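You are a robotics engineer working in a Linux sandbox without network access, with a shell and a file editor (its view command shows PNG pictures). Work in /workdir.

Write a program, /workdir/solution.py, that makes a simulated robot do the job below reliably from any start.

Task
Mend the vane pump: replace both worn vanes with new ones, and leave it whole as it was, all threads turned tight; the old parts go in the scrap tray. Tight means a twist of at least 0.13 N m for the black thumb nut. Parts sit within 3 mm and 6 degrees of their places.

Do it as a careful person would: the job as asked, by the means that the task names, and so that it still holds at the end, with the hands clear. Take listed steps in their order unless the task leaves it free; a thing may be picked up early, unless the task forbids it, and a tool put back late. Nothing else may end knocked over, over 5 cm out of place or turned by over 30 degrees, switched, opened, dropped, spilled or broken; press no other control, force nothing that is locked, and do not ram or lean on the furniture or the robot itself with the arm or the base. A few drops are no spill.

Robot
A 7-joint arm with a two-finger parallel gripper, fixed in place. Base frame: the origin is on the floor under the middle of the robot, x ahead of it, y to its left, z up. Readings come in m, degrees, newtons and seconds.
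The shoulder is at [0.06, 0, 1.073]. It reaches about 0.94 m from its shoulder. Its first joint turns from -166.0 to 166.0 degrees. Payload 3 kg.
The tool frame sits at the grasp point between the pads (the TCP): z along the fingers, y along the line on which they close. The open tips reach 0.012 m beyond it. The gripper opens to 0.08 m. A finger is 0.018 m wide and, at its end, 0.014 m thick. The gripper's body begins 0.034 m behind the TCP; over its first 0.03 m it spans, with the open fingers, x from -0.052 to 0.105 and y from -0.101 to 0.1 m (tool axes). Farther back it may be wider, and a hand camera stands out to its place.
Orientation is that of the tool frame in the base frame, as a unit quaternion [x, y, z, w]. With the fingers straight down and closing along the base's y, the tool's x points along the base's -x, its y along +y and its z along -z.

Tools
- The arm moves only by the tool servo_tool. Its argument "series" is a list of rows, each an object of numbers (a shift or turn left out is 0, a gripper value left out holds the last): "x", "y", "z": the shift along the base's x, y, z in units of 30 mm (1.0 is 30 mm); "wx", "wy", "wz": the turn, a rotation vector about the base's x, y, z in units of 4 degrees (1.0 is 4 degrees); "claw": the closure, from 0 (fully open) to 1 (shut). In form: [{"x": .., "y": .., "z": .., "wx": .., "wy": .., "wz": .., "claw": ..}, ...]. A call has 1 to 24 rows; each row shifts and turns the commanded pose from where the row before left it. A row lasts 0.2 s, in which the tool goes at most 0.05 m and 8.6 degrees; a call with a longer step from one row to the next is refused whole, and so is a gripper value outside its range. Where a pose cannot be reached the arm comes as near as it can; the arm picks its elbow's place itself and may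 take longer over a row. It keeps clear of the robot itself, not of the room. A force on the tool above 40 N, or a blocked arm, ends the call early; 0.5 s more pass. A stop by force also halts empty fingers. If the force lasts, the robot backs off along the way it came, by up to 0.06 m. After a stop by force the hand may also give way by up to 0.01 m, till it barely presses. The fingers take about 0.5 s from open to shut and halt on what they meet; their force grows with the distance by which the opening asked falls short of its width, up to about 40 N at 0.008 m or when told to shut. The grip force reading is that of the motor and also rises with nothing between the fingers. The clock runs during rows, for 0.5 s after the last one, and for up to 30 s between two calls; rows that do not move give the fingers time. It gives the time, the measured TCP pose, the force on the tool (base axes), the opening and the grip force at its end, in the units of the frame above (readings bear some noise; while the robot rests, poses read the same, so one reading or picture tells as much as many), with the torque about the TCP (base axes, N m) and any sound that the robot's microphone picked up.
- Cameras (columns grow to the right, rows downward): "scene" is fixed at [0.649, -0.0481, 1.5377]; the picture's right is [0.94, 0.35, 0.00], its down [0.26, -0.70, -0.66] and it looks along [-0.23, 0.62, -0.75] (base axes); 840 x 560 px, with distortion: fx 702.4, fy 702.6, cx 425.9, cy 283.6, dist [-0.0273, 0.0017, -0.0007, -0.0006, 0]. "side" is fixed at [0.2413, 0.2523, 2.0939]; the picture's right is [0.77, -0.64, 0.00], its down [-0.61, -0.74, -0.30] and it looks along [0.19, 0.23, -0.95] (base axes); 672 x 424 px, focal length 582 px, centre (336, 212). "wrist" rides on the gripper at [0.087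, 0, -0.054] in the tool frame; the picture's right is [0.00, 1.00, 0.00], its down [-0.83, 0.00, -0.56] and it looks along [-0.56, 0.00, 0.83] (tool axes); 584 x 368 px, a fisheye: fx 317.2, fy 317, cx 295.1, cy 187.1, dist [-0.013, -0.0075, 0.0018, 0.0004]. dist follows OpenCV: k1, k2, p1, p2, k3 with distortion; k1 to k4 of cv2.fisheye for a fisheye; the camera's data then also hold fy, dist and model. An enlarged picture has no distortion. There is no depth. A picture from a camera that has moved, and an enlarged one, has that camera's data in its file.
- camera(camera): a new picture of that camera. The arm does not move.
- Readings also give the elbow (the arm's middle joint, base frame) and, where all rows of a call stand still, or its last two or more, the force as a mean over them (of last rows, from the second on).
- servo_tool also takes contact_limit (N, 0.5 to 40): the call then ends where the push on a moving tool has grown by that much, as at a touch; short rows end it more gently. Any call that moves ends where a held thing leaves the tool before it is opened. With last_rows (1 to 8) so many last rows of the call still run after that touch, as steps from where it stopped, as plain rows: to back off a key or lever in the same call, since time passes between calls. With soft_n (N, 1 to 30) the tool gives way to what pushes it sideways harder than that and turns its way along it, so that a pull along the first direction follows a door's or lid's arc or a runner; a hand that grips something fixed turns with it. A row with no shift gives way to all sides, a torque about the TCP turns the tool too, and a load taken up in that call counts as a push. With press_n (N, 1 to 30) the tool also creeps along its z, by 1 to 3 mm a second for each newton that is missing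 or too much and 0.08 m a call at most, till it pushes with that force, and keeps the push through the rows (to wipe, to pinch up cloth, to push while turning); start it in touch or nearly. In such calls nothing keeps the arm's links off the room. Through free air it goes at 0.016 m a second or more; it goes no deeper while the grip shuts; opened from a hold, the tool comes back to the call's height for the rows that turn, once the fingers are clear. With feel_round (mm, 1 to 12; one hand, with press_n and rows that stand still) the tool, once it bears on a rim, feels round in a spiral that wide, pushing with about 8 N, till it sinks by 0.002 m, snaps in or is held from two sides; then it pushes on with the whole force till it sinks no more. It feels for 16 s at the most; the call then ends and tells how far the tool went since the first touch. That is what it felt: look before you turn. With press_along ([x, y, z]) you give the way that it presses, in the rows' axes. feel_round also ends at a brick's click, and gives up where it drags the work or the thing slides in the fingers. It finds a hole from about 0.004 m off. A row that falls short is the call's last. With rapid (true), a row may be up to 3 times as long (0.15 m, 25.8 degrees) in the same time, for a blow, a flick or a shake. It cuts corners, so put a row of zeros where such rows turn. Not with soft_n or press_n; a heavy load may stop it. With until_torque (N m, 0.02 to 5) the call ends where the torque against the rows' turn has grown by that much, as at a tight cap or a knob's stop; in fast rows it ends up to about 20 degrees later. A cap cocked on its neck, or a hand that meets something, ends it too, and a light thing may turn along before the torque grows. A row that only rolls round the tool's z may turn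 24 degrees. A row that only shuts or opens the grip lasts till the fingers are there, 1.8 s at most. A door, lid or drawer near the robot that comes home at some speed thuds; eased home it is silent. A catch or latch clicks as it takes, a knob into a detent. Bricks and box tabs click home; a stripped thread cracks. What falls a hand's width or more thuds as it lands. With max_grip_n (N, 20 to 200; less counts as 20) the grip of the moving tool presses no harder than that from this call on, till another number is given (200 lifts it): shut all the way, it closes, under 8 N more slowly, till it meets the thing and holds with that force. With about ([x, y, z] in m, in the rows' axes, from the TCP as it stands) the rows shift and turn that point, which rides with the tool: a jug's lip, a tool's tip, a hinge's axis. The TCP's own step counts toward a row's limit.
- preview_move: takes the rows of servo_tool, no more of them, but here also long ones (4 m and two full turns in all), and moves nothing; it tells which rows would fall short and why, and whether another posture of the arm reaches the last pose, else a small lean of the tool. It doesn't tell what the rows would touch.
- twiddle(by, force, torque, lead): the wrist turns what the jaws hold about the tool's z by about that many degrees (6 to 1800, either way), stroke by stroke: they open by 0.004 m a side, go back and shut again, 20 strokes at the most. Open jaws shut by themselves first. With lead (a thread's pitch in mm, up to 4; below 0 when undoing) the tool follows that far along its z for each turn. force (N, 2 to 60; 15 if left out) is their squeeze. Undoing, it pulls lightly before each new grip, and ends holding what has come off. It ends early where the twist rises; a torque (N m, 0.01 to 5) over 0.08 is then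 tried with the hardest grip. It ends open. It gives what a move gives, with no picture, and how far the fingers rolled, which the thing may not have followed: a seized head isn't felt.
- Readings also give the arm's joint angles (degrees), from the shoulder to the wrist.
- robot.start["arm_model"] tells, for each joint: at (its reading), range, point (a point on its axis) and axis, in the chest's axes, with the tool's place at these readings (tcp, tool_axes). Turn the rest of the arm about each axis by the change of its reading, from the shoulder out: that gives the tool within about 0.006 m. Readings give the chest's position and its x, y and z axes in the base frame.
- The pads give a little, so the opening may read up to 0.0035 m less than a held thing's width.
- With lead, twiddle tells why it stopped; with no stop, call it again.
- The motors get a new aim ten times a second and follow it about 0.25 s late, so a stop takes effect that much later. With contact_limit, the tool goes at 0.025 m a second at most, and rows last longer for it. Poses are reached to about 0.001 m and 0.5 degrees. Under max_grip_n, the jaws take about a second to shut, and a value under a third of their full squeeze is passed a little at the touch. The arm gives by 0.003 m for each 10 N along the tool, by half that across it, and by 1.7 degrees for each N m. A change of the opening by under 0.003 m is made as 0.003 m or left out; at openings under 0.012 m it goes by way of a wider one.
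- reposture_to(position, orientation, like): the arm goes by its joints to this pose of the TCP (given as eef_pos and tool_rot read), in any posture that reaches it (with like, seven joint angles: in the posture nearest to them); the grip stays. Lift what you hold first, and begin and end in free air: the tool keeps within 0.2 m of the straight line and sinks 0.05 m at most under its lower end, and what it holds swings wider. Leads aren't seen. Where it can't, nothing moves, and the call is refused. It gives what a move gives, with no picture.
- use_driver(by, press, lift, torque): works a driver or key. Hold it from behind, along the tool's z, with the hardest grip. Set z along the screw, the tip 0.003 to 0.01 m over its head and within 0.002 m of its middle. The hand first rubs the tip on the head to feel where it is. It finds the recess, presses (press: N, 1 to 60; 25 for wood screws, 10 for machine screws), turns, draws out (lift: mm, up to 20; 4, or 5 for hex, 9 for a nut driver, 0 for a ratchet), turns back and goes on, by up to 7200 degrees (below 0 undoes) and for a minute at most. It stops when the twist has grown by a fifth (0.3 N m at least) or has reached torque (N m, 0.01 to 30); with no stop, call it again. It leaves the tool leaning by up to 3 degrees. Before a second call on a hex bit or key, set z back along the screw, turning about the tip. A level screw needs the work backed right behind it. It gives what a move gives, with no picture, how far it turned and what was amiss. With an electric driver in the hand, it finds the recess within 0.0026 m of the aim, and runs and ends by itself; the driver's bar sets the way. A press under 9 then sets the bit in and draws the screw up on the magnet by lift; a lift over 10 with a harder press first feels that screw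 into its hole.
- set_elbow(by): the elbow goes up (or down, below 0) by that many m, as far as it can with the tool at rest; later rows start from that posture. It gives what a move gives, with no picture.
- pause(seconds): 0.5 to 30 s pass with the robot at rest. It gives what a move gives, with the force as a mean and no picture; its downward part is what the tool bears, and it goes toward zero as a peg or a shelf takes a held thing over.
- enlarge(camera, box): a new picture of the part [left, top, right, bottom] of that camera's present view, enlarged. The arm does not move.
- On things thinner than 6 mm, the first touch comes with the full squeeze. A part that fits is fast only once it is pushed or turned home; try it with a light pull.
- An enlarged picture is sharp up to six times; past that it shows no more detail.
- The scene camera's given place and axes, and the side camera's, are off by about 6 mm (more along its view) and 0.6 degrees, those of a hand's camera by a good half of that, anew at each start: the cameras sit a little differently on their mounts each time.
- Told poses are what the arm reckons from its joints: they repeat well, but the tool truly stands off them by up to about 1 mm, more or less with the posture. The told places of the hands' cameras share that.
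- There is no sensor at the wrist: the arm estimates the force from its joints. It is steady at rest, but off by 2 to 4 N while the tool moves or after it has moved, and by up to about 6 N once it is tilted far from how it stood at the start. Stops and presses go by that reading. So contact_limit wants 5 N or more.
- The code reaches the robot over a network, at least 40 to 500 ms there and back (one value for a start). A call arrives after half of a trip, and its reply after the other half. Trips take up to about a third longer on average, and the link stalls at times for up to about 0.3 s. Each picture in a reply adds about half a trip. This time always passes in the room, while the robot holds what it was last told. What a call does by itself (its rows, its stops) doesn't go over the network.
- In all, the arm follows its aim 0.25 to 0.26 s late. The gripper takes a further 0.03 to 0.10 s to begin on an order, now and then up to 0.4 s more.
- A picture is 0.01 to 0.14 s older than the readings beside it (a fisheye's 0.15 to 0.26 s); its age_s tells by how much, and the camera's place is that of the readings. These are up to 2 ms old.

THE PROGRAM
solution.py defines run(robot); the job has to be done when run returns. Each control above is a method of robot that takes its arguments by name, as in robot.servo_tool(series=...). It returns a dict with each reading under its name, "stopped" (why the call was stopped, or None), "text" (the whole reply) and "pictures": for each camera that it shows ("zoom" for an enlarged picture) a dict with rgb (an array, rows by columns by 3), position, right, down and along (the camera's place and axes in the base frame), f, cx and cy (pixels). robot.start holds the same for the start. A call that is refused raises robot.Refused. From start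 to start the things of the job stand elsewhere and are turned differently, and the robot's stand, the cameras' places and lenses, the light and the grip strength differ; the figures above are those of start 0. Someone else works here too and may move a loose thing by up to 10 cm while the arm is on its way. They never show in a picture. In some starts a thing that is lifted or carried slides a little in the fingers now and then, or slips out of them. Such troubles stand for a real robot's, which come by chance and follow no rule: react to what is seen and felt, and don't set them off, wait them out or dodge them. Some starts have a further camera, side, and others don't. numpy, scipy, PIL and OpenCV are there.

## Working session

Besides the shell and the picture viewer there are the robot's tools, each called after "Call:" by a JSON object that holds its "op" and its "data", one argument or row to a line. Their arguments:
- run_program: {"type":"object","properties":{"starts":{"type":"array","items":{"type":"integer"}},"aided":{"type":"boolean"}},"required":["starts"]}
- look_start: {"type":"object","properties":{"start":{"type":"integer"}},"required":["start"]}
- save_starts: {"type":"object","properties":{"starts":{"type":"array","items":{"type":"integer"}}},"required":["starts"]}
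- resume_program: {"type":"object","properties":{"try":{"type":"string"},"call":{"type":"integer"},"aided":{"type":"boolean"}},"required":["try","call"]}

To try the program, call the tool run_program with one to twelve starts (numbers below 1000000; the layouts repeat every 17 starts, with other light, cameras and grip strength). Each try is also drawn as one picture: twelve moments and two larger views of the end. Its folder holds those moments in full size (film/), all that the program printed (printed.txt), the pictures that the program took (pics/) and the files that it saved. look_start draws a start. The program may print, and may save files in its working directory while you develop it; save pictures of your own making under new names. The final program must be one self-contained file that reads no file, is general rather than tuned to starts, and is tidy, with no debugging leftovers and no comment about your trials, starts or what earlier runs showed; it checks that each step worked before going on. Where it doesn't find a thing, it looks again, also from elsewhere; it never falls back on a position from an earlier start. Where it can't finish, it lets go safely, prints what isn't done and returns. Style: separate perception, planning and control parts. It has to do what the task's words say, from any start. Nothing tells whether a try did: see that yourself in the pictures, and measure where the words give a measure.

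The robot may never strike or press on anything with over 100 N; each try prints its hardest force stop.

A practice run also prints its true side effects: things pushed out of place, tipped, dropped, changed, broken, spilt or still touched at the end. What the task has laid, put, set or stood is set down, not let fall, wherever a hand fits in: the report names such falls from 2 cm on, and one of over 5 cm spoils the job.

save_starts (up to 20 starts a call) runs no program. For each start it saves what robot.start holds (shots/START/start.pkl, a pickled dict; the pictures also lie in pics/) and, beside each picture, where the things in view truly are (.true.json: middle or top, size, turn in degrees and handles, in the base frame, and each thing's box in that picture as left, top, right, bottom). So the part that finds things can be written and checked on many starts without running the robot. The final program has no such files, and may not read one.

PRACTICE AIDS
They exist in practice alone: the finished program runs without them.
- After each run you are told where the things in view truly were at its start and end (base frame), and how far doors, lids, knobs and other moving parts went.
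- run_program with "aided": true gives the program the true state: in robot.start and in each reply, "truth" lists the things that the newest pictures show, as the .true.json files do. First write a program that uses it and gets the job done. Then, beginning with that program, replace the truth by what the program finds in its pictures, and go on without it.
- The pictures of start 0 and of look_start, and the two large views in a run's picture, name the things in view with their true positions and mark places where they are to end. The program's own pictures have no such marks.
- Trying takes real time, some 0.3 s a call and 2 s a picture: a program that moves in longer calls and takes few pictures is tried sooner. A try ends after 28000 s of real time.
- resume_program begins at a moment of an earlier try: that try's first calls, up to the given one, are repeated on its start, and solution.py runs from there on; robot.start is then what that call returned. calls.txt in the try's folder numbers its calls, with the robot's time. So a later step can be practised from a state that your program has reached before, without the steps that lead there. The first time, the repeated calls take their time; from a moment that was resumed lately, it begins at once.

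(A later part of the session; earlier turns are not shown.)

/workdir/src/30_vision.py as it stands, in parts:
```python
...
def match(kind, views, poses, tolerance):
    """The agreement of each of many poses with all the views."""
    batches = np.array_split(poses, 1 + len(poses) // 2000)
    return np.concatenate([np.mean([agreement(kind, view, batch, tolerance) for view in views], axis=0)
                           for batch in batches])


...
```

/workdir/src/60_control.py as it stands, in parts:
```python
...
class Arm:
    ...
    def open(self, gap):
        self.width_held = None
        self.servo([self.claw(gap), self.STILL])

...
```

```bash
cd /workdir && grep -v '^    ' runs/014_start43/log.txt | sed -n '/put a new vane/,/screw a thumb/p' | head -90 | cut -c1-170
```

```text
 STEP put a new vane in the rotor t=604.3 #200
  INSPECT new vane 0.86 [325.9, 69.7, 19.1] h=-179 z=[0.0, 0.0, 1.0] TRUE err [0.5, -1.7, 0.3] yaw -0 tilt 0 cpu 0.4 pic 38
  PICK new vane [337.1, 69.8, 31.9] h=1 z=[-0.0, -0.0, -1.0] w=4.0 o=24.0 back=0.0 cost=0.6 fit=True
  SABOTAGE new vane row 17/19
Trouble in the step 'put a new vane in the rotor': it slipped out of the fingers.
  RELEASE [14.8, -11.3, 80.8] h=180 z=[0.0, 0.0, 1.0]
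  SEARCH new vane r25 [([43.0, -15.0, 25.0], 0.86)] cpu 1.9 pic 40
  INSPECT new vane 0.86 [43.5, -14.8, 25.1] h=-101 z=[0.98, -0.2, -0.0] TRUE err [0.3, -0.8, 0.4] yaw 169 tilt 90 cpu 2.3 pic 40
  PICK new vane [53.6, -16.8, 35.4] h=168 z=[-0.1, 0.02, -0.99] w=4.0 o=24.0 back=0.0 cost=2.1 fit=False
  PUT [-7.3, 41.3, 34.8] h=-45 z=[0.07, -0.07, -0.99] thing [-0.0, 34.0, 24.7] h=46 z=[-0.71, 0.71, -0.0]
  RELEASE [0.3, 34.1, 25.1] h=-117 z=[-0.71, 0.71, 0.0]
  INSPECT new vane 0.94 [1.2, 32.7, 25.0] h=-7 z=[-0.71, 0.71, 0.0] TRUE err [0.4, -1.5, 0.2] yaw 33 tilt 90 cpu 0.4 pic 42
  PICK new vane [-7.5, 41.4, 31.3] h=-45 z=[0.54, -0.54, -0.64] w=4.0 o=24.0 back=0.0 cost=2.3 fit=False
  PUT [170.5, -58.2, 26.8] h=-30 z=[-0.56, 0.32, -0.77] thing [165.6, -55.3, 14.0] h=-30 z=[0.0, -0.0, 1.0]
  RELEASE [165.4, -56.1, 13.3] h=-30 z=[0.0, 0.0, 1.0]
  INSPECT new vane 0.96 [165.3, -56.7, 14.5] h=-30 z=[0.0, 0.0, 1.0] TRUE err [0.5, -1.7, -0.3] yaw 150 tilt 0 cpu 0.4 pic 44
  PICK new vane [175.1, -62.3, 27.3] h=-30 z=[-0.0, -0.0, -1.0] w=4.0 o=24.0 back=0.0 cost=1.0 fit=True
  RELEASE [14.5, -10.8, 30.2] h=-0 z=[0.0, -0.0, 1.0]
  INSPECT new vane 0.85 [14.7, -11.6, 31.5] h=-1 z=[0.0, 0.0, 1.0] TRUE err [0.5, -1.2, 0.7] yaw 180 tilt 0 cpu 0.4 pic 46
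 STEP put a new vane in the rotor t=790.1 #261
  INSPECT new vane 0.86 [274.0, 69.4, 19.1] h=180 z=[-0.0, -0.0, -1.0] TRUE err [0.2, -1.3, 0.3] yaw -0 tilt 0 cpu 0.4 pic 48
  PICK new vane [262.8, 69.4, 31.9] h=-0 z=[-0.0, -0.0, -1.0] w=4.0 o=24.0 back=0.0 cost=0.6 fit=True
  RELEASE [-14.2, -10.9, 31.5] h=-180 z=[0.0, 0.0, -1.0]
  INSPECT new vane 0.78 [-14.0, -11.6, 30.9] h=-177 z=[0.0, 0.0, -1.0] TRUE err [0.8, -0.5, 0.2] yaw -0 tilt 0 cpu 0.4 pic 50
 STEP put the stator ring back t=842.1 #281
  SEARCH stator ring r25 [([-174.0, 83.0, 47.0], 0.27), ([-168.0, 107.0, 40.0], 0.23)] cpu 2.7 pic 52
  INSPECT stator ring 0.27 [-173.6, 83.1, 46.5] h=-60 z=[-0.24, 0.67, 0.7] TRUE err [22.1, -6.4, 31.8] yaw 4 tilt 0 cpu 3.2 pic 52
  SEARCH stator ring r135 [([-195.0, 88.0, 15.0], 0.84)] cpu 2.2 pic 54
  INSPECT stator ring 0.78 [-194.8, 87.9, 15.0] h=4 z=[0.0, 0.0, 1.0] TRUE err [0.8, -1.5, 0.3] yaw 4 tilt 0 cpu 0.5 pic 56
  PICK stator ring [-194.8, 87.9, 22.0] h=4 z=[-0.0, -0.0, -1.0] w=59.2 o=79.2 back=0.0 cost=0.3 fit=True
  RELEASE [-0.1, 0.4, 31.1] h=0 z=[0.0, 0.0, 1.0]
  INSPECT stator ring 0.80 [0.0, -0.3, 30.9] h=0 z=[0.0, 0.0, 1.0] TRUE err [0.6, -0.5, 0.2] yaw -0 tilt 0 cpu 0.5 pic 58
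 STEP put the end cover back t=930.1 #314
  INSPECT end cover 0.89 [124.7, 114.6, 9.0] h=-30 z=[0.0, 0.0, 1.0] TRUE err [0.8, -1.5, 0.2] yaw -30 tilt 0 cpu 0.5 pic 60
  PICK end cover [124.7, 114.6, 13.5] h=-30 z=[-0.0, -0.0, -1.0] w=59.2 o=79.2 back=0.0 cost=0.4 fit=True
  RELEASE [0.3, 1.1, 54.9] h=-0 z=[0.0, -0.0, 1.0]
  INSPECT end cover 0.88 [0.1, -0.2, 55.5] h=-0 z=[0.0, -0.0, 1.0] TRUE err [0.7, -0.4, 0.7] yaw -0 tilt 0 cpu 0.5 pic 62
 STEP put the oil baffle back t=970.4 #331
  INSPECT oil baffle 0.90 [-9.7, 109.8, 7.0] h=2 z=[-0.0, 0.0, -1.0] TRUE err [0.7, -0.7, 0.2] yaw 2 tilt 180 cpu 0.5 pic 64
  PICK oil baffle [11.2, 110.7, 21.5] h=2 z=[-0.0, 0.0, -1.0] w=46.0 o=66.0 back=0.0 cost=3.3 fit=False
  PUT [-105.0, 114.0, 21.5] h=-90 z=[0.0, 0.0, -1.0] thing [-105.0, 135.3, 6.7] h=-90 z=[0.0, 0.0, -1.0]
  SABOTAGE oil baffle row 15/17
Trouble in the step 'put the oil baffle back': it slipped out of the fingers.
  RELEASE [-104.9, 134.7, 40.0] h=-90 z=[-0.0, 0.01, -1.0]
  SEARCH oil baffle r25 [([-104.0, 135.0, 7.0], 0.88)] cpu 2.0 pic 66
  INSPECT oil baffle 0.88 [-104.2, 134.6, 7.0] h=-91 z=[0.0, 0.0, -1.0] TRUE err [0.3, -0.7, 0.3] yaw -91 tilt 180 cpu 2.4 pic 66
  PICK oil baffle [-103.8, 155.0, 14.3] h=-91 z=[0.0, 0.21, -0.98] w=46.0 o=66.0 back=0.0 cost=3.0 fit=False
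  PUT [185.0, -41.8, 29.8] h=-90 z=[-0.0, -0.87, -0.5] thing [185.0, -54.7, 47.6] h=-90 z=[-0.0, -0.95, -0.31]
  RELEASE [185.3, -54.8, 48.1] h=-90 z=[-0.0, -0.95, -0.31]
  SEARCH oil baffle r25 [([191.0, -80.0, 16.0], 0.34)] cpu 1.8 pic 68
  INSPECT oil baffle 0.34 [190.6, -79.8, 16.5] h=-99 z=[0.27, -0.23, 0.93]  cpu 2.3 pic 68
  SEARCH oil baffle r135 [([186.0, -93.0, 7.0], 0.69)] cpu 2.3 pic 70
  INSPECT oil baffle 0.87 [186.7, -93.2, 7.0] h=88 z=[-0.0, 0.0, -1.0]  cpu 0.5 pic 72
  PICK oil baffle [187.4, -70.1, 20.5] h=-92 z=[-0.02, -0.69, -0.72] w=46.0 o=66.0 back=0.0 cost=3.1 fit=False
  PUT [130.6, 116.0, 71.1] h=-30 z=[-0.73, 0.42, -0.53] thing [114.9, 125.1, 51.0] h=-30 z=[-0.85, 0.49, 0.21]
  RELEASE [114.7, 124.8, 50.4] h=-31 z=[-0.85, 0.49, 0.21]
  SEARCH oil baffle r25 [([136.0, 110.0, 7.0], 0.77)] cpu 2.1 pic 74
  INSPECT oil baffle 0.77 [136.4, 109.7, 7.0] h=147 z=[-0.0, -0.0, 1.0] TRUE err [0.4, -1.5, 0.2] yaw 147 tilt 0 cpu 2.6 pic 74
  PICK oil baffle [136.4, 109.7, 14.5] h=-33 z=[0.0, 0.0, -1.0] w=46.0 o=66.0 back=0.0 cost=0.6 fit=True
  RELEASE [0.1, 0.8, 61.1] h=180 z=[0.0, -0.0, 1.0]
  INSPECT oil baffle 0.71 [-0.0, 0.1, 61.4] h=180 z=[0.0, -0.0, 1.0] TRUE err [0.6, -1.5, 0.6] yaw 180 tilt 0 cpu 0.4 pic 76
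 STEP screw a thumb nut on tight t=1160.5 #396
```

```bash
cd /workdir && cat > dev/brief.py <<'E'
# brief.py run... : compact story of the steps that had trouble
import sys,re
def short(l):
    l=l.strip()
    l=re.sub(r' cpu [\d.]+','',l); l=l.replace('Trouble in the step ','!').replace("-0.0,","0,").replace("0.0,","0,").replace(', ',',')
    if l.startswith('!'): return '! '+l.split("': ")[1]
    if l.startswith('INSPECT'):
        m=re.match(r'INSPECT (\w+ \w+) ([\d.]+) (\[.*?\]) h=\S+ z=(\[.*?\])(?: TRUE err (\[.*?\]))?.*pic (\d+)',l)
        err=max(abs(float(x)) for x in m[5][1:-1].split(',')) if m[5] else -1
        return f"I {m[2]} {[round(float(x)) for x in m[3][1:-1].split(',')]} z{m[4]} e{err:.0f} p{m[6]}".replace(', ',',')
    if l.startswith('PICK'):
        m=re.match(r'PICK (\w+ \w+) (\[.*?\]) h=(\S+) z=(\[.*?\]) w=(\S+) o=(\S+)',l); return f"PICK h{m[3]} z{m[4]} w{m[5]} o{m[6]}"
    if l.startswith('PUT'):
        m=re.match(r'PUT (\[.*?\]) h=(\S+) z=(\[.*?\]) thing (\[.*?\]) h=\S+ z=(\[.*?\])',l); return f"PUT z{m[3]} -> {[round(float(x)) for x in m[4][1:-1].split(',')]} z{m[5]}".replace(', ',',')
    if l.startswith(('SEARCH','RELEASE','FEEL','SLOW')): return None
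    return l[:100]
for run in sys.argv[1:]:
    txt=[l for l in open(f'/workdir/runs/{run}/log.txt') if not l.startswith('    ')]
    steps=[];
    for l in txt:
        if l.startswith(' STEP'): steps.append([])
        steps[-1].append(l)
    print('=====',run)
    for s in steps:
        k=[i for i,l in enumerate(s) if l.startswith(('Trouble','CRASH'))]
        if k:
            out=[x for x in map(short,s[k[0]+1:]) if x]
            print(s[0].strip()[5:],'| first:',short(s[k[0]])); print('   '+' | '.join(out[:int(26)]), '...' if len(out)>26 else '')
E
python dev/brief.py 014_start44 014_start45 014_start46 014_start49 014_start34 014_start47 014_start40 | cut -c1-1300
```

```text
===== 014_start44
take a thumb nut off t=148.3 #51 | first: ! it slipped out of the fingers.
   I 0.78 [69,-16,18] z[0,0,1.0] e1 p20 | PICK h-0 z[0,0,-1.0] w22.0 o42.0 | PUT z[0,0,-1.0] -> [154,-75,12] z[0,0,1.0] 
take a thumb nut off t=295.9 #98 | first: ! it slipped out of the fingers.
   I 0.29 [-65,-7,11] z[0.98,-0.02,0.2] e62 p22 | I 0.83 [-42,0,74] z[0,0,1.0] e1 p26 | PICK h0 z[0,0,-1.0] w22.0 o42.0 | PUT z[0,0,-1.0] -> [-155,-75,12] z[0,0,1.0] | SABOTAGE thumb nut row 5/11 | ! it slipped out of the fingers. | I 0.29 [-99,-41,14] z[0.57,0.49,-0.66] e8 p28 | I 0.79 [-92,-37,10] z[0.97,0.14,0.21] e1 p32 
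put a worn vane in the scrap tray t=583.0 #203 | first: ! it slipped out of the fingers.
   I 0.85 [-100,7,8] z[1.0,-0.03,-0.0] e1 p38 | I 0.77 [-218,38,12] z[0,0,1.0] e0 p40 | PICK h-2 z[0.17,0,-0.98] w4.0 o14.0 | PUT z[0,0,-1.0] -> [-199,33,15] z[0.98,0,-0.17] | I 0.85 [-199,34,13] z[1.0,0,-0.0] e0 p42 | I 0.75 [-218,38,12] z[0,0,1.0] e0 p44 
put a worn vane in the scrap tray t=687.3 #249 | first: ! it slipped out of the fingers.
   I 0.84 [-40,-12,24] z[1.0,-0.01,0.0] e1 p50 | I 0.79 [-218,39,12] z[0,0,1.0] e0 p52 | PICK h-16 z[-0.03,0.01,-1.0] w4.0 o14.0 | PUT z[0,0,-1.0] -> [-238,44,13] z[0.87,-0.5,0.03] | I 0.87 [-239,44,12] z[0.86,-0.5,-0.0] e1 p54 | I 0.76 [-218,38,12] z[0,0,1.0] e0 p56 
put a new vane in the rotor t=788.5 #291 | first: ! it slipped out of the fingers.
   I 0.90 [-147,-60,14] z[0,0,1.0] e1 p62 | PICK h0 z[0,0,-1.0] w4.0 o24.0 | I 0.87 [15,-12,30] z[0,0,1.0] e1 p64 
put a new vane in the rotor t=902.5 #337 | first: ! it slipped out of the fingers.
   I 0.08 [81,31,13] z[0,-1.0,-0.02] e78 p68 | I 0.95 [158,35,14] z[0,0,1.0] e1 p72 | PICK h-0 z[0,0,-1.0] w4.0 o24.0 | I 0.82 [-15,-11,30] z[0,0,1.0] e1 p74 
put the end cover back t=1062.8 #399 | first: ! the fingers missed it.
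   I 0.17 [83,-169,49] z[-0.25,0.74,0.63] e40 p82 | I 0.91 [45,-157,9] z[0,0,1.0] e1 p86 | PICK h18 z[0,0,-1.0] w59.2 o79.2 | SABOTAGE end cover row 5/13 | ! it slipped out of the fingers. | I 0.88 [30,-86,14] z[0,-0.15,0.99] e1 p88 | PICK h95 z[0.02,-0.02,-1.0] w20.0 o40.0 | PUT z[-0.09,-0.15,-0.98] -> [75,-156,9] z[0,0,1.0] | I 0.85 [74,-156,9] z[0,0,1.0] e1 p90 | PICK h-30 z[0,0,-1.0] w59.2 o79.2 | I 0.84 [0,0,55] z[0,0,1.0] e1 p92 
===== 014_start45
put a worn vane in the scrap tray t=373.1 #138 | first: ! it slipped out of the fingers.
   I 0.80 [-129,-9,14] z[0,0,1.0] e1 p18 | I 0.78 [-275,-10,12] z[0,0,1.0] e2 p20 | PICK h-0 z[0,0,-1.0] w4.0 o14.0 | PUT z[0,0,-1.0] -> [-255,-6,19] z[0,0,1.0] | I 0.83 [-255,-6,18] z[0,0,1.0] e1 p22 | I 0.78 [-274,-10,12] z[0,0,1.0] e1 p24 
screw a thumb nut on tight t=750.8 #299 | first: ! it slipped out of the fingers.
   I 0.37 [61,22,10] z[0.93,0,0.36] e60 p56 | I 0.82 [55,-39,16] z[-0.36,-0.9,0.25] e2 p60 | PICK h83 z[0.02,0.19,-0.98] w22.0 o45.75 | ! it slipped out of the fingers. | I 0.80 [54,-38,16] z[-0.31,-0.95,0.0] e2 p62 | PICK h-78 z[-0.04,0.17,-0.98] w22.0 o49.5 | PUT z[-0.12,-0.12,-0.98] -> [155,-75,11] z[0.71,0.71,0.0] | I 0.80 [152,-71,11] z[0.96,0.29,-0.0] e2 p64 | PICK h17 z[-0.59,-0.18,-0.79] w22.0 o42.0 | PUT z[0.72,0,-0.69] -> [155,-85,12] z[0.1,0,0.99] | I 0.79 [153,-86,12] z[0,0,1.0] e2 p66 | PICK h30 z[0,0,-1.0] w22.0 o42.0 | SABOTAGE thumb nut row 8/11 | ! it slipped out of the fingers. | I 0.35 [56,25,24] z[0.93,0,0.37] e85 p68 | I 0.85 [117,-60,10] z[-0.51,-0.83,0.23] e1 p72 | PICK h-137 z[-0.54,-0.5,-0.68] w22.0 o45.75 | PUT z[0,0,-1.0] -> [165,-75,16] z[-0.83,0,-0.56] | I 0.84 [173,-65,10] z[-0.86,-0.45,0.23] e2 p74 | PICK h27 z[0.48,0.25,-0.84] w22.0 o42.0 | PUT z[-0.53,-0.31,-0.79] -> [155,-75,14] z[-0.09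,-0.05,0.99] | SABOTAGE thumb nut row 9/15 | ! it slipped out of the fingers. | I 0.84 [154,-76,10] z[-0.77,-0.59,0.24] e2 p76 | PICK h-142 z[0.27,0.21,-0.94] w22.0 o42.0 | PUT z[-0.72,-0.41,-0.56] -> [175,-75,12] z[0,0,1.0] ...
===== 014_start46
take a thumb nut off t=82.9 #34 | first: ! it slipped out of the fingers.
   I 0.75 [-109,-73,10] z[-0.08,0.95,0.29] e1 p14 
take a thumb nut off t=198.5 #71 | first: ! it slipped out of the fingers.
   I 0.33 [49,-14,58] z[0.96,0,0.27] e72 p16 | I 0.87 [121,-30,12] z[0,0,-1.0] e1 p20 
take the end cover off t=349.2 #126 | first: ! it slipped out of the fingers.
   I 0.86 [-196,-128,9] z[0,0,1.0] e1 p22 
put a worn vane in the scrap tray t=459.3 #173 | first: ! it slipped out of the fingers.
   I 0.27 [-129,-17,12] z[0.11,-0.49,0.87] e6 p36 | I 0.80 [-123,-16,14] z[0,0,1.0] e1 p40 | I 0.74 [-246,-13,12] z[0,0,1.0] e2 p42 | PICK h-0 z[0,0,-1.0] w4.0 o14.0 | PUT z[0,0,-1.0] -> [-265,-20,18] z[0,0,1.0] | I 0.86 [-265,-20,19] z[0,-0.01,1.0] e1 p44 | I 0.73 [-246,-13,12] z[0,0,1.0] e2 p46 
put a new vane in the rotor t=565.1 #223 | first: ! it slipped out of the fingers.
   I 0.94 [227,63,8] z[-1.0,0.01,0.0] e1 p50 | PICK h179 z[-0.72,0.01,-0.69] w4.0 o24.0 | PUT z[-0.33,-0.57,-0.75] -> [-25,32,31] z[0.03,0.05,-1.0] | SABOTAGE new vane row 3/37 | ! it slipped out of the fingers. | I 0.93 [215,65,8] z[0.99,0.12,-0.0] e1 p52 | PICK h-173 z[-0.71,-0.09,-0.69] w4.0 o24.0 | PUT z[-0.33,-0.57,-0.75] -> [-25,32,31] z[-0.03,-0.05,1.0] | I 0.92 [-24,32,31] z[0,0,1.0] e1 p54 | PICK h59 z[0,0,-1.0] w4.0 o24.0 | SABOTAGE new vane row 9/13 | ! it slipped out of the fingers. | I 0.34 [1,-10,26] z[0.92,-0.4,-0.0] e96 p56 | I 0.85 [98,-49,3] z[-0.06,1.0,0.05] e1 p60 | PICK h4 z[-0.03,0.05,-1.0] w29.0 o49.0 | PUT z[0,0,-1.0] -> [-95,-145,4] z[0,1.0,0.0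] | I 0.91 [-95,-146,2] z[0,1.0,0.0] e1 p62 | PICK h-90 z[0,-0.14,-0.99] w17.0 o37.0 | PUT z[0,-0.14,-0.99] -> [0,34,18] z[0,1.0,0.0] | I 0.90 [0,34,18] z[0,1.0,-0.0] e1 p64 | PICK h90 z[0,-0.53,-0.85] w17.0 o37.0 | PUT z[0.41,0.71,-0.57] -> [-105,-145,15] z[0.03,0.05,1.0] | I 0.94 [-105,-145,14] z[0,0,1.0] e1 p66 | PICK h-30 z[0,0,-1.0] w4.0 o24.0 | I 0.84 [14,-11,31] z[0,0,1.0] e0 p68 
===== 014_start49
take a thumb nut off t=140.4 #51 | first: ! it slipped out of the fingers.
   I 0.86 [-169,62,12] z[0,0,1.0] e3 p20 
put a worn vane in the scrap tray t=438.1 #150 | first: ! it slipped out of the fingers.
   I 0.86 [-154,-42,8] z[1.0,-0.01,-0.0] e2 p26 | I 0.81 [-250,-64,12] z[0,0,1.0] e2 p28 | PICK h-1 z[0.1,0,-0.99] w4.0 o14.0 | PUT z[0,0,-1.0] -> [-269,-69,14] z[0.99,0,-0.1] | I 0.86 [-268,-70,12] z[1.0,0,0.0] e2 p30 | I 0.76 [-249,-63,12] z[0,0,1.0] e2 p32 
put a new vane in the rotor t=594.2 #217 | first: ! it slipped out of the fingers.
   I 0.34 [-8,-18,28] z[-0.02,0,1.0] e125 p44 | I 0.85 [115,12,1] z[-0.97,-0.24,0.0] e2 p48 | PICK h119 z[-0.24,0.44,-0.86] w29.0 o52.75 | ! the fingers missed it. | I 0.84 [115,12,1] z[-0.97,-0.25,0.01] e2 p50 | PICK h119 z[-0.25,0.42,-0.87] w29.0 o52.75 | ! the fingers missed it. | I 0.93 [108,8,2] z[-0.97,-0.24,-0.0] e2 p52 | PICK h14 z[-0.51,-0.13,-0.85] w17.0 o37.0 | PUT z[0.73,-0.42,-0.53] -> [-1,34,31] z[0,0,-1.0] | I 0.95 [-1,33,29] z[0,0,-1.0] e2 p54 | PICK h59 z[0,0,-1.0] w4.0 o24.0 | I 0.87 [15,-12,30] z[0,0,-1.0] e2 p56 
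screw a thumb nut on tight t=1006.3 #371 | first: ! it slipped out of the fingers.
   I 0.32 [16,21,63] z[0,0.93,0.37] e91 p76 | I 0.86 [-77,78,12] z[0,0,-1.0] e1 p80 | PICK h-14 z[0.72,-0.18,-0.67] w22.0 o42.0 | PUT z[-0.47,-0.27,-0.84] -> [-165,65,13] z[-0.86,-0.49,-0.16] | I 0.77 [-166,66,8] z[-0.84,-0.47,0.27] e2 p82 | PICK h29 z[0.49,0.27,-0.82] w22.0 o42.0 | PUT z[-0.52,-0.3,-0.8] -> [-195,55,13] z[-0.05,-0.03,1.0] | SABOTAGE thumb nut row 13/15 | ! it slipped out of the fingers. | I 0.81 [-178,52,8] z[0.95,0.21,0.25] e2 p84 | PICK h13 z[-0.45,-0.1,-0.89] w22.0 o42.0 | PUT z[0.67,0,-0.74] -> [-155,75,13] z[0.1,0,0.99] | SABOTAGE thumb nut row 7/15 | ! it slipped out of the fingers. | I 0.81 [-159,70,9] z[0.94,0.24,0.23] e2 p86 | PICK h14 z[-0.47,-0.12,-0.88] w22.0 o42.0 | PUT z[0.71,0,-0.71] -> [-175,55,13] z[0.05,0,1.0] | SABOTAGE thumb nut row 1/15 | ! it slipped out of the fingers. | I 0.83 [-163,77,9] z[0.85,0.47,0.23] e2 p88 | PICK h29 z[-0.37,-0.2,-0.91] w22.0 o42.0 | PUT z[0.68,0.39,-0.62] -> [-145,95,12] z[0,0,1.0] | I 0.88 [-146,94,12] z[0,0,1.0] e1 p90 | PICK h30 z[0,0,-1.0] w22.0 o42.0 | ! the fingers missed it. | I 0.01 [-145,119,18] z[-0.36,0.47,-0.8] e128 p92 ...
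===== 014_start34
take a thumb nut off t=96.9 #38 | first: ! it slipped out of the fingers.
   I 0.87 [156,-75,12] z[0,0,1.0] e1 p14 
===== 014_start47
take a thumb nut off t=207.8 #71 | first: ! it slipped out of the fingers.
   I 0.06 [85,-6,16] z[-0.89,0.16,0.42] e77 p14 | I 0.78 [89,71,10] z[-0.71,-0.67,0.21] e1 p18 
take the oil baffle off t=343.8 #118 | first: ! it slipped out of the fingers.
   I 0.38 [-74,-108,31] z[0.19,-0.89,-0.42] e8 p20 | I 0.38 [-65,-106,32] z[0.12,-0.9,-0.41] e9 p24 | I 0.72 [-71,-114,23] z[0.09,-1.0,0.01] e1 p26 
put a worn vane in the scrap tray t=506.0 #187 | first: ! it slipped out of the fingers.
   I 0.43 [-59,-11,24] z[0.15,-0.99,-0.0] e46 p40 | I 0.71 [-14,-6,57] z[-0.03,0.44,0.9] e2 p44 | I 0.75 [-231,-53,12] z[0,0,1.0] e1 p46 | PICK h1 z[0.03,-0.44,-0.9] w4.0 o14.0 | ! something is in the way of the fingers. | I 0.51 [-43,24,31] z[0.29,-0.32,0.9] e17 p48 | I 0.79 [-54,36,14] z[0.38,-0.86,0.34] e1 p52 | I 0.74 [-231,-53,12] z[0,0,1.0] e1 p54 | ! the worn vane cannot be taken as it lies. | I 0.71 [-54,36,14] z[0.38,-0.86,0.33] e1 p56 | I 0.73 [-231,-53,12] z[0,0,1.0] e1 p58 | ! the worn vane cannot be taken as it lies. | I 0.78 [-54,36,14] z[0.39,-0.86,0.34] e1 p60 | I 0.76 [-231,-53,12] z[0,0,1.0] e1 p62 | ! the worn vane cannot be taken as it lies. | I 0.75 [-54,36,14] z[0.38,-0.86,0.33] e1 p64 | I 0.75 [-231,-53,12] z[0,0,1.0] e1 p66 | ! the worn vane cannot be taken as it lies. | I 0.75 [-54,36,14] z[0.39,-0.85,0.34] e1 p68 | I 0.74 [-231,-53,12] z[0,0,1.0] e1 p70 | ! the worn vane cannot be taken as it lies. | I 0.73 [-54,36,14] z[0.38,-0.86,0.34] e1 p72 | I 0.73 [-231,-53,12] z[0,0,1.0] e1 p74 | ! the worn vane cannot be taken as it lies. | I 0.76 [-54,36,14] z[0.39,-0.86,0.34] e1 p76 | I 0.68 [-231,-53,12] z[0,0,1.0] e1 p78 ...
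===== 014_start40
take the oil baffle off t=303.6 #104 | first: ! it slipped out of the fingers.
   I 0.87 [235,-56,7] z[0,0,1.0] e1 p14 
put a worn vane in the scrap tray t=381.5 #139 | first: ! it slipped out of the fingers.
   I 0.81 [-288,-37,18] z[0,0,1.0] e2 p20 | I 0.73 [-268,-47,12] z[0,0,1.0] e2 p22 
put a worn vane in the scrap tray t=441.8 #164 | first: ! it slipped out of the fingers.
   I 0.82 [-250,-53,18] z[0,0,1.0] e1 p28 | I 0.72 [-268,-47,12] z[0,0,1.0] e2 p30 
put a new vane in the rotor t=551.6 #210 | first: ! it slipped out of the fingers.
   I 0.93 [186,61,8] z[-1.0,-0.03,0.0] e2 p38 | PICK h2 z[0.77,0.02,-0.64] w4.0 o24.0 | PUT z[-0.56,0.32,-0.77] -> [115,-125,15] z[0,0,1.0] | SABOTAGE new vane row 1/18 | ! it slipped out of the fingers. | I 0.93 [187,61,8] z[1.0,0.03,-0.0] e1 p40 | PICK h2 z[0.77,0.03,-0.64] w4.0 o24.0 | PUT z[-0.56,0.32,-0.77] -> [115,-125,15] z[0,0,-1.0] | SABOTAGE new vane row 16/18 | ! it slipped out of the fingers. | I 0.93 [115,-124,14] z[0,0,1.0] e1 p42 | PICK h-30 z[0,0,-1.0] w4.0 o24.0 | SABOTAGE new vane row 10/13 | ! it slipped out of the fingers. | I 0.59 [10,-14,39] z[-1.0,0.03,-0.0] e8 p44 | I 0.87 [-87,0,7] z[0.72,0.68,0.16] e1 p48 | ! the new vane cannot be taken as it lies. | I 0.88 [-87,-1,7] z[0.72,0.67,0.17] e1 p50 | ! the new vane cannot be taken as it lies. | I 0.78 [-87,-1,7] z[0.72,0.67,0.17] e1 p52 | ! the new vane cannot be taken as it lies. | I 0.81 [-87,0,7] z[0.72,0.67,0.17] e1 p54 | ! the new vane cannot be taken as it lies. | I 0.82 [-86,0,7] z[0.71,0.69,0.15] e1 p56 | ! the new vane cannot be taken as it lies. | I 0.87 [-86,0,7] z[0.71,0.7,0.13] e1 p58 ...
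```

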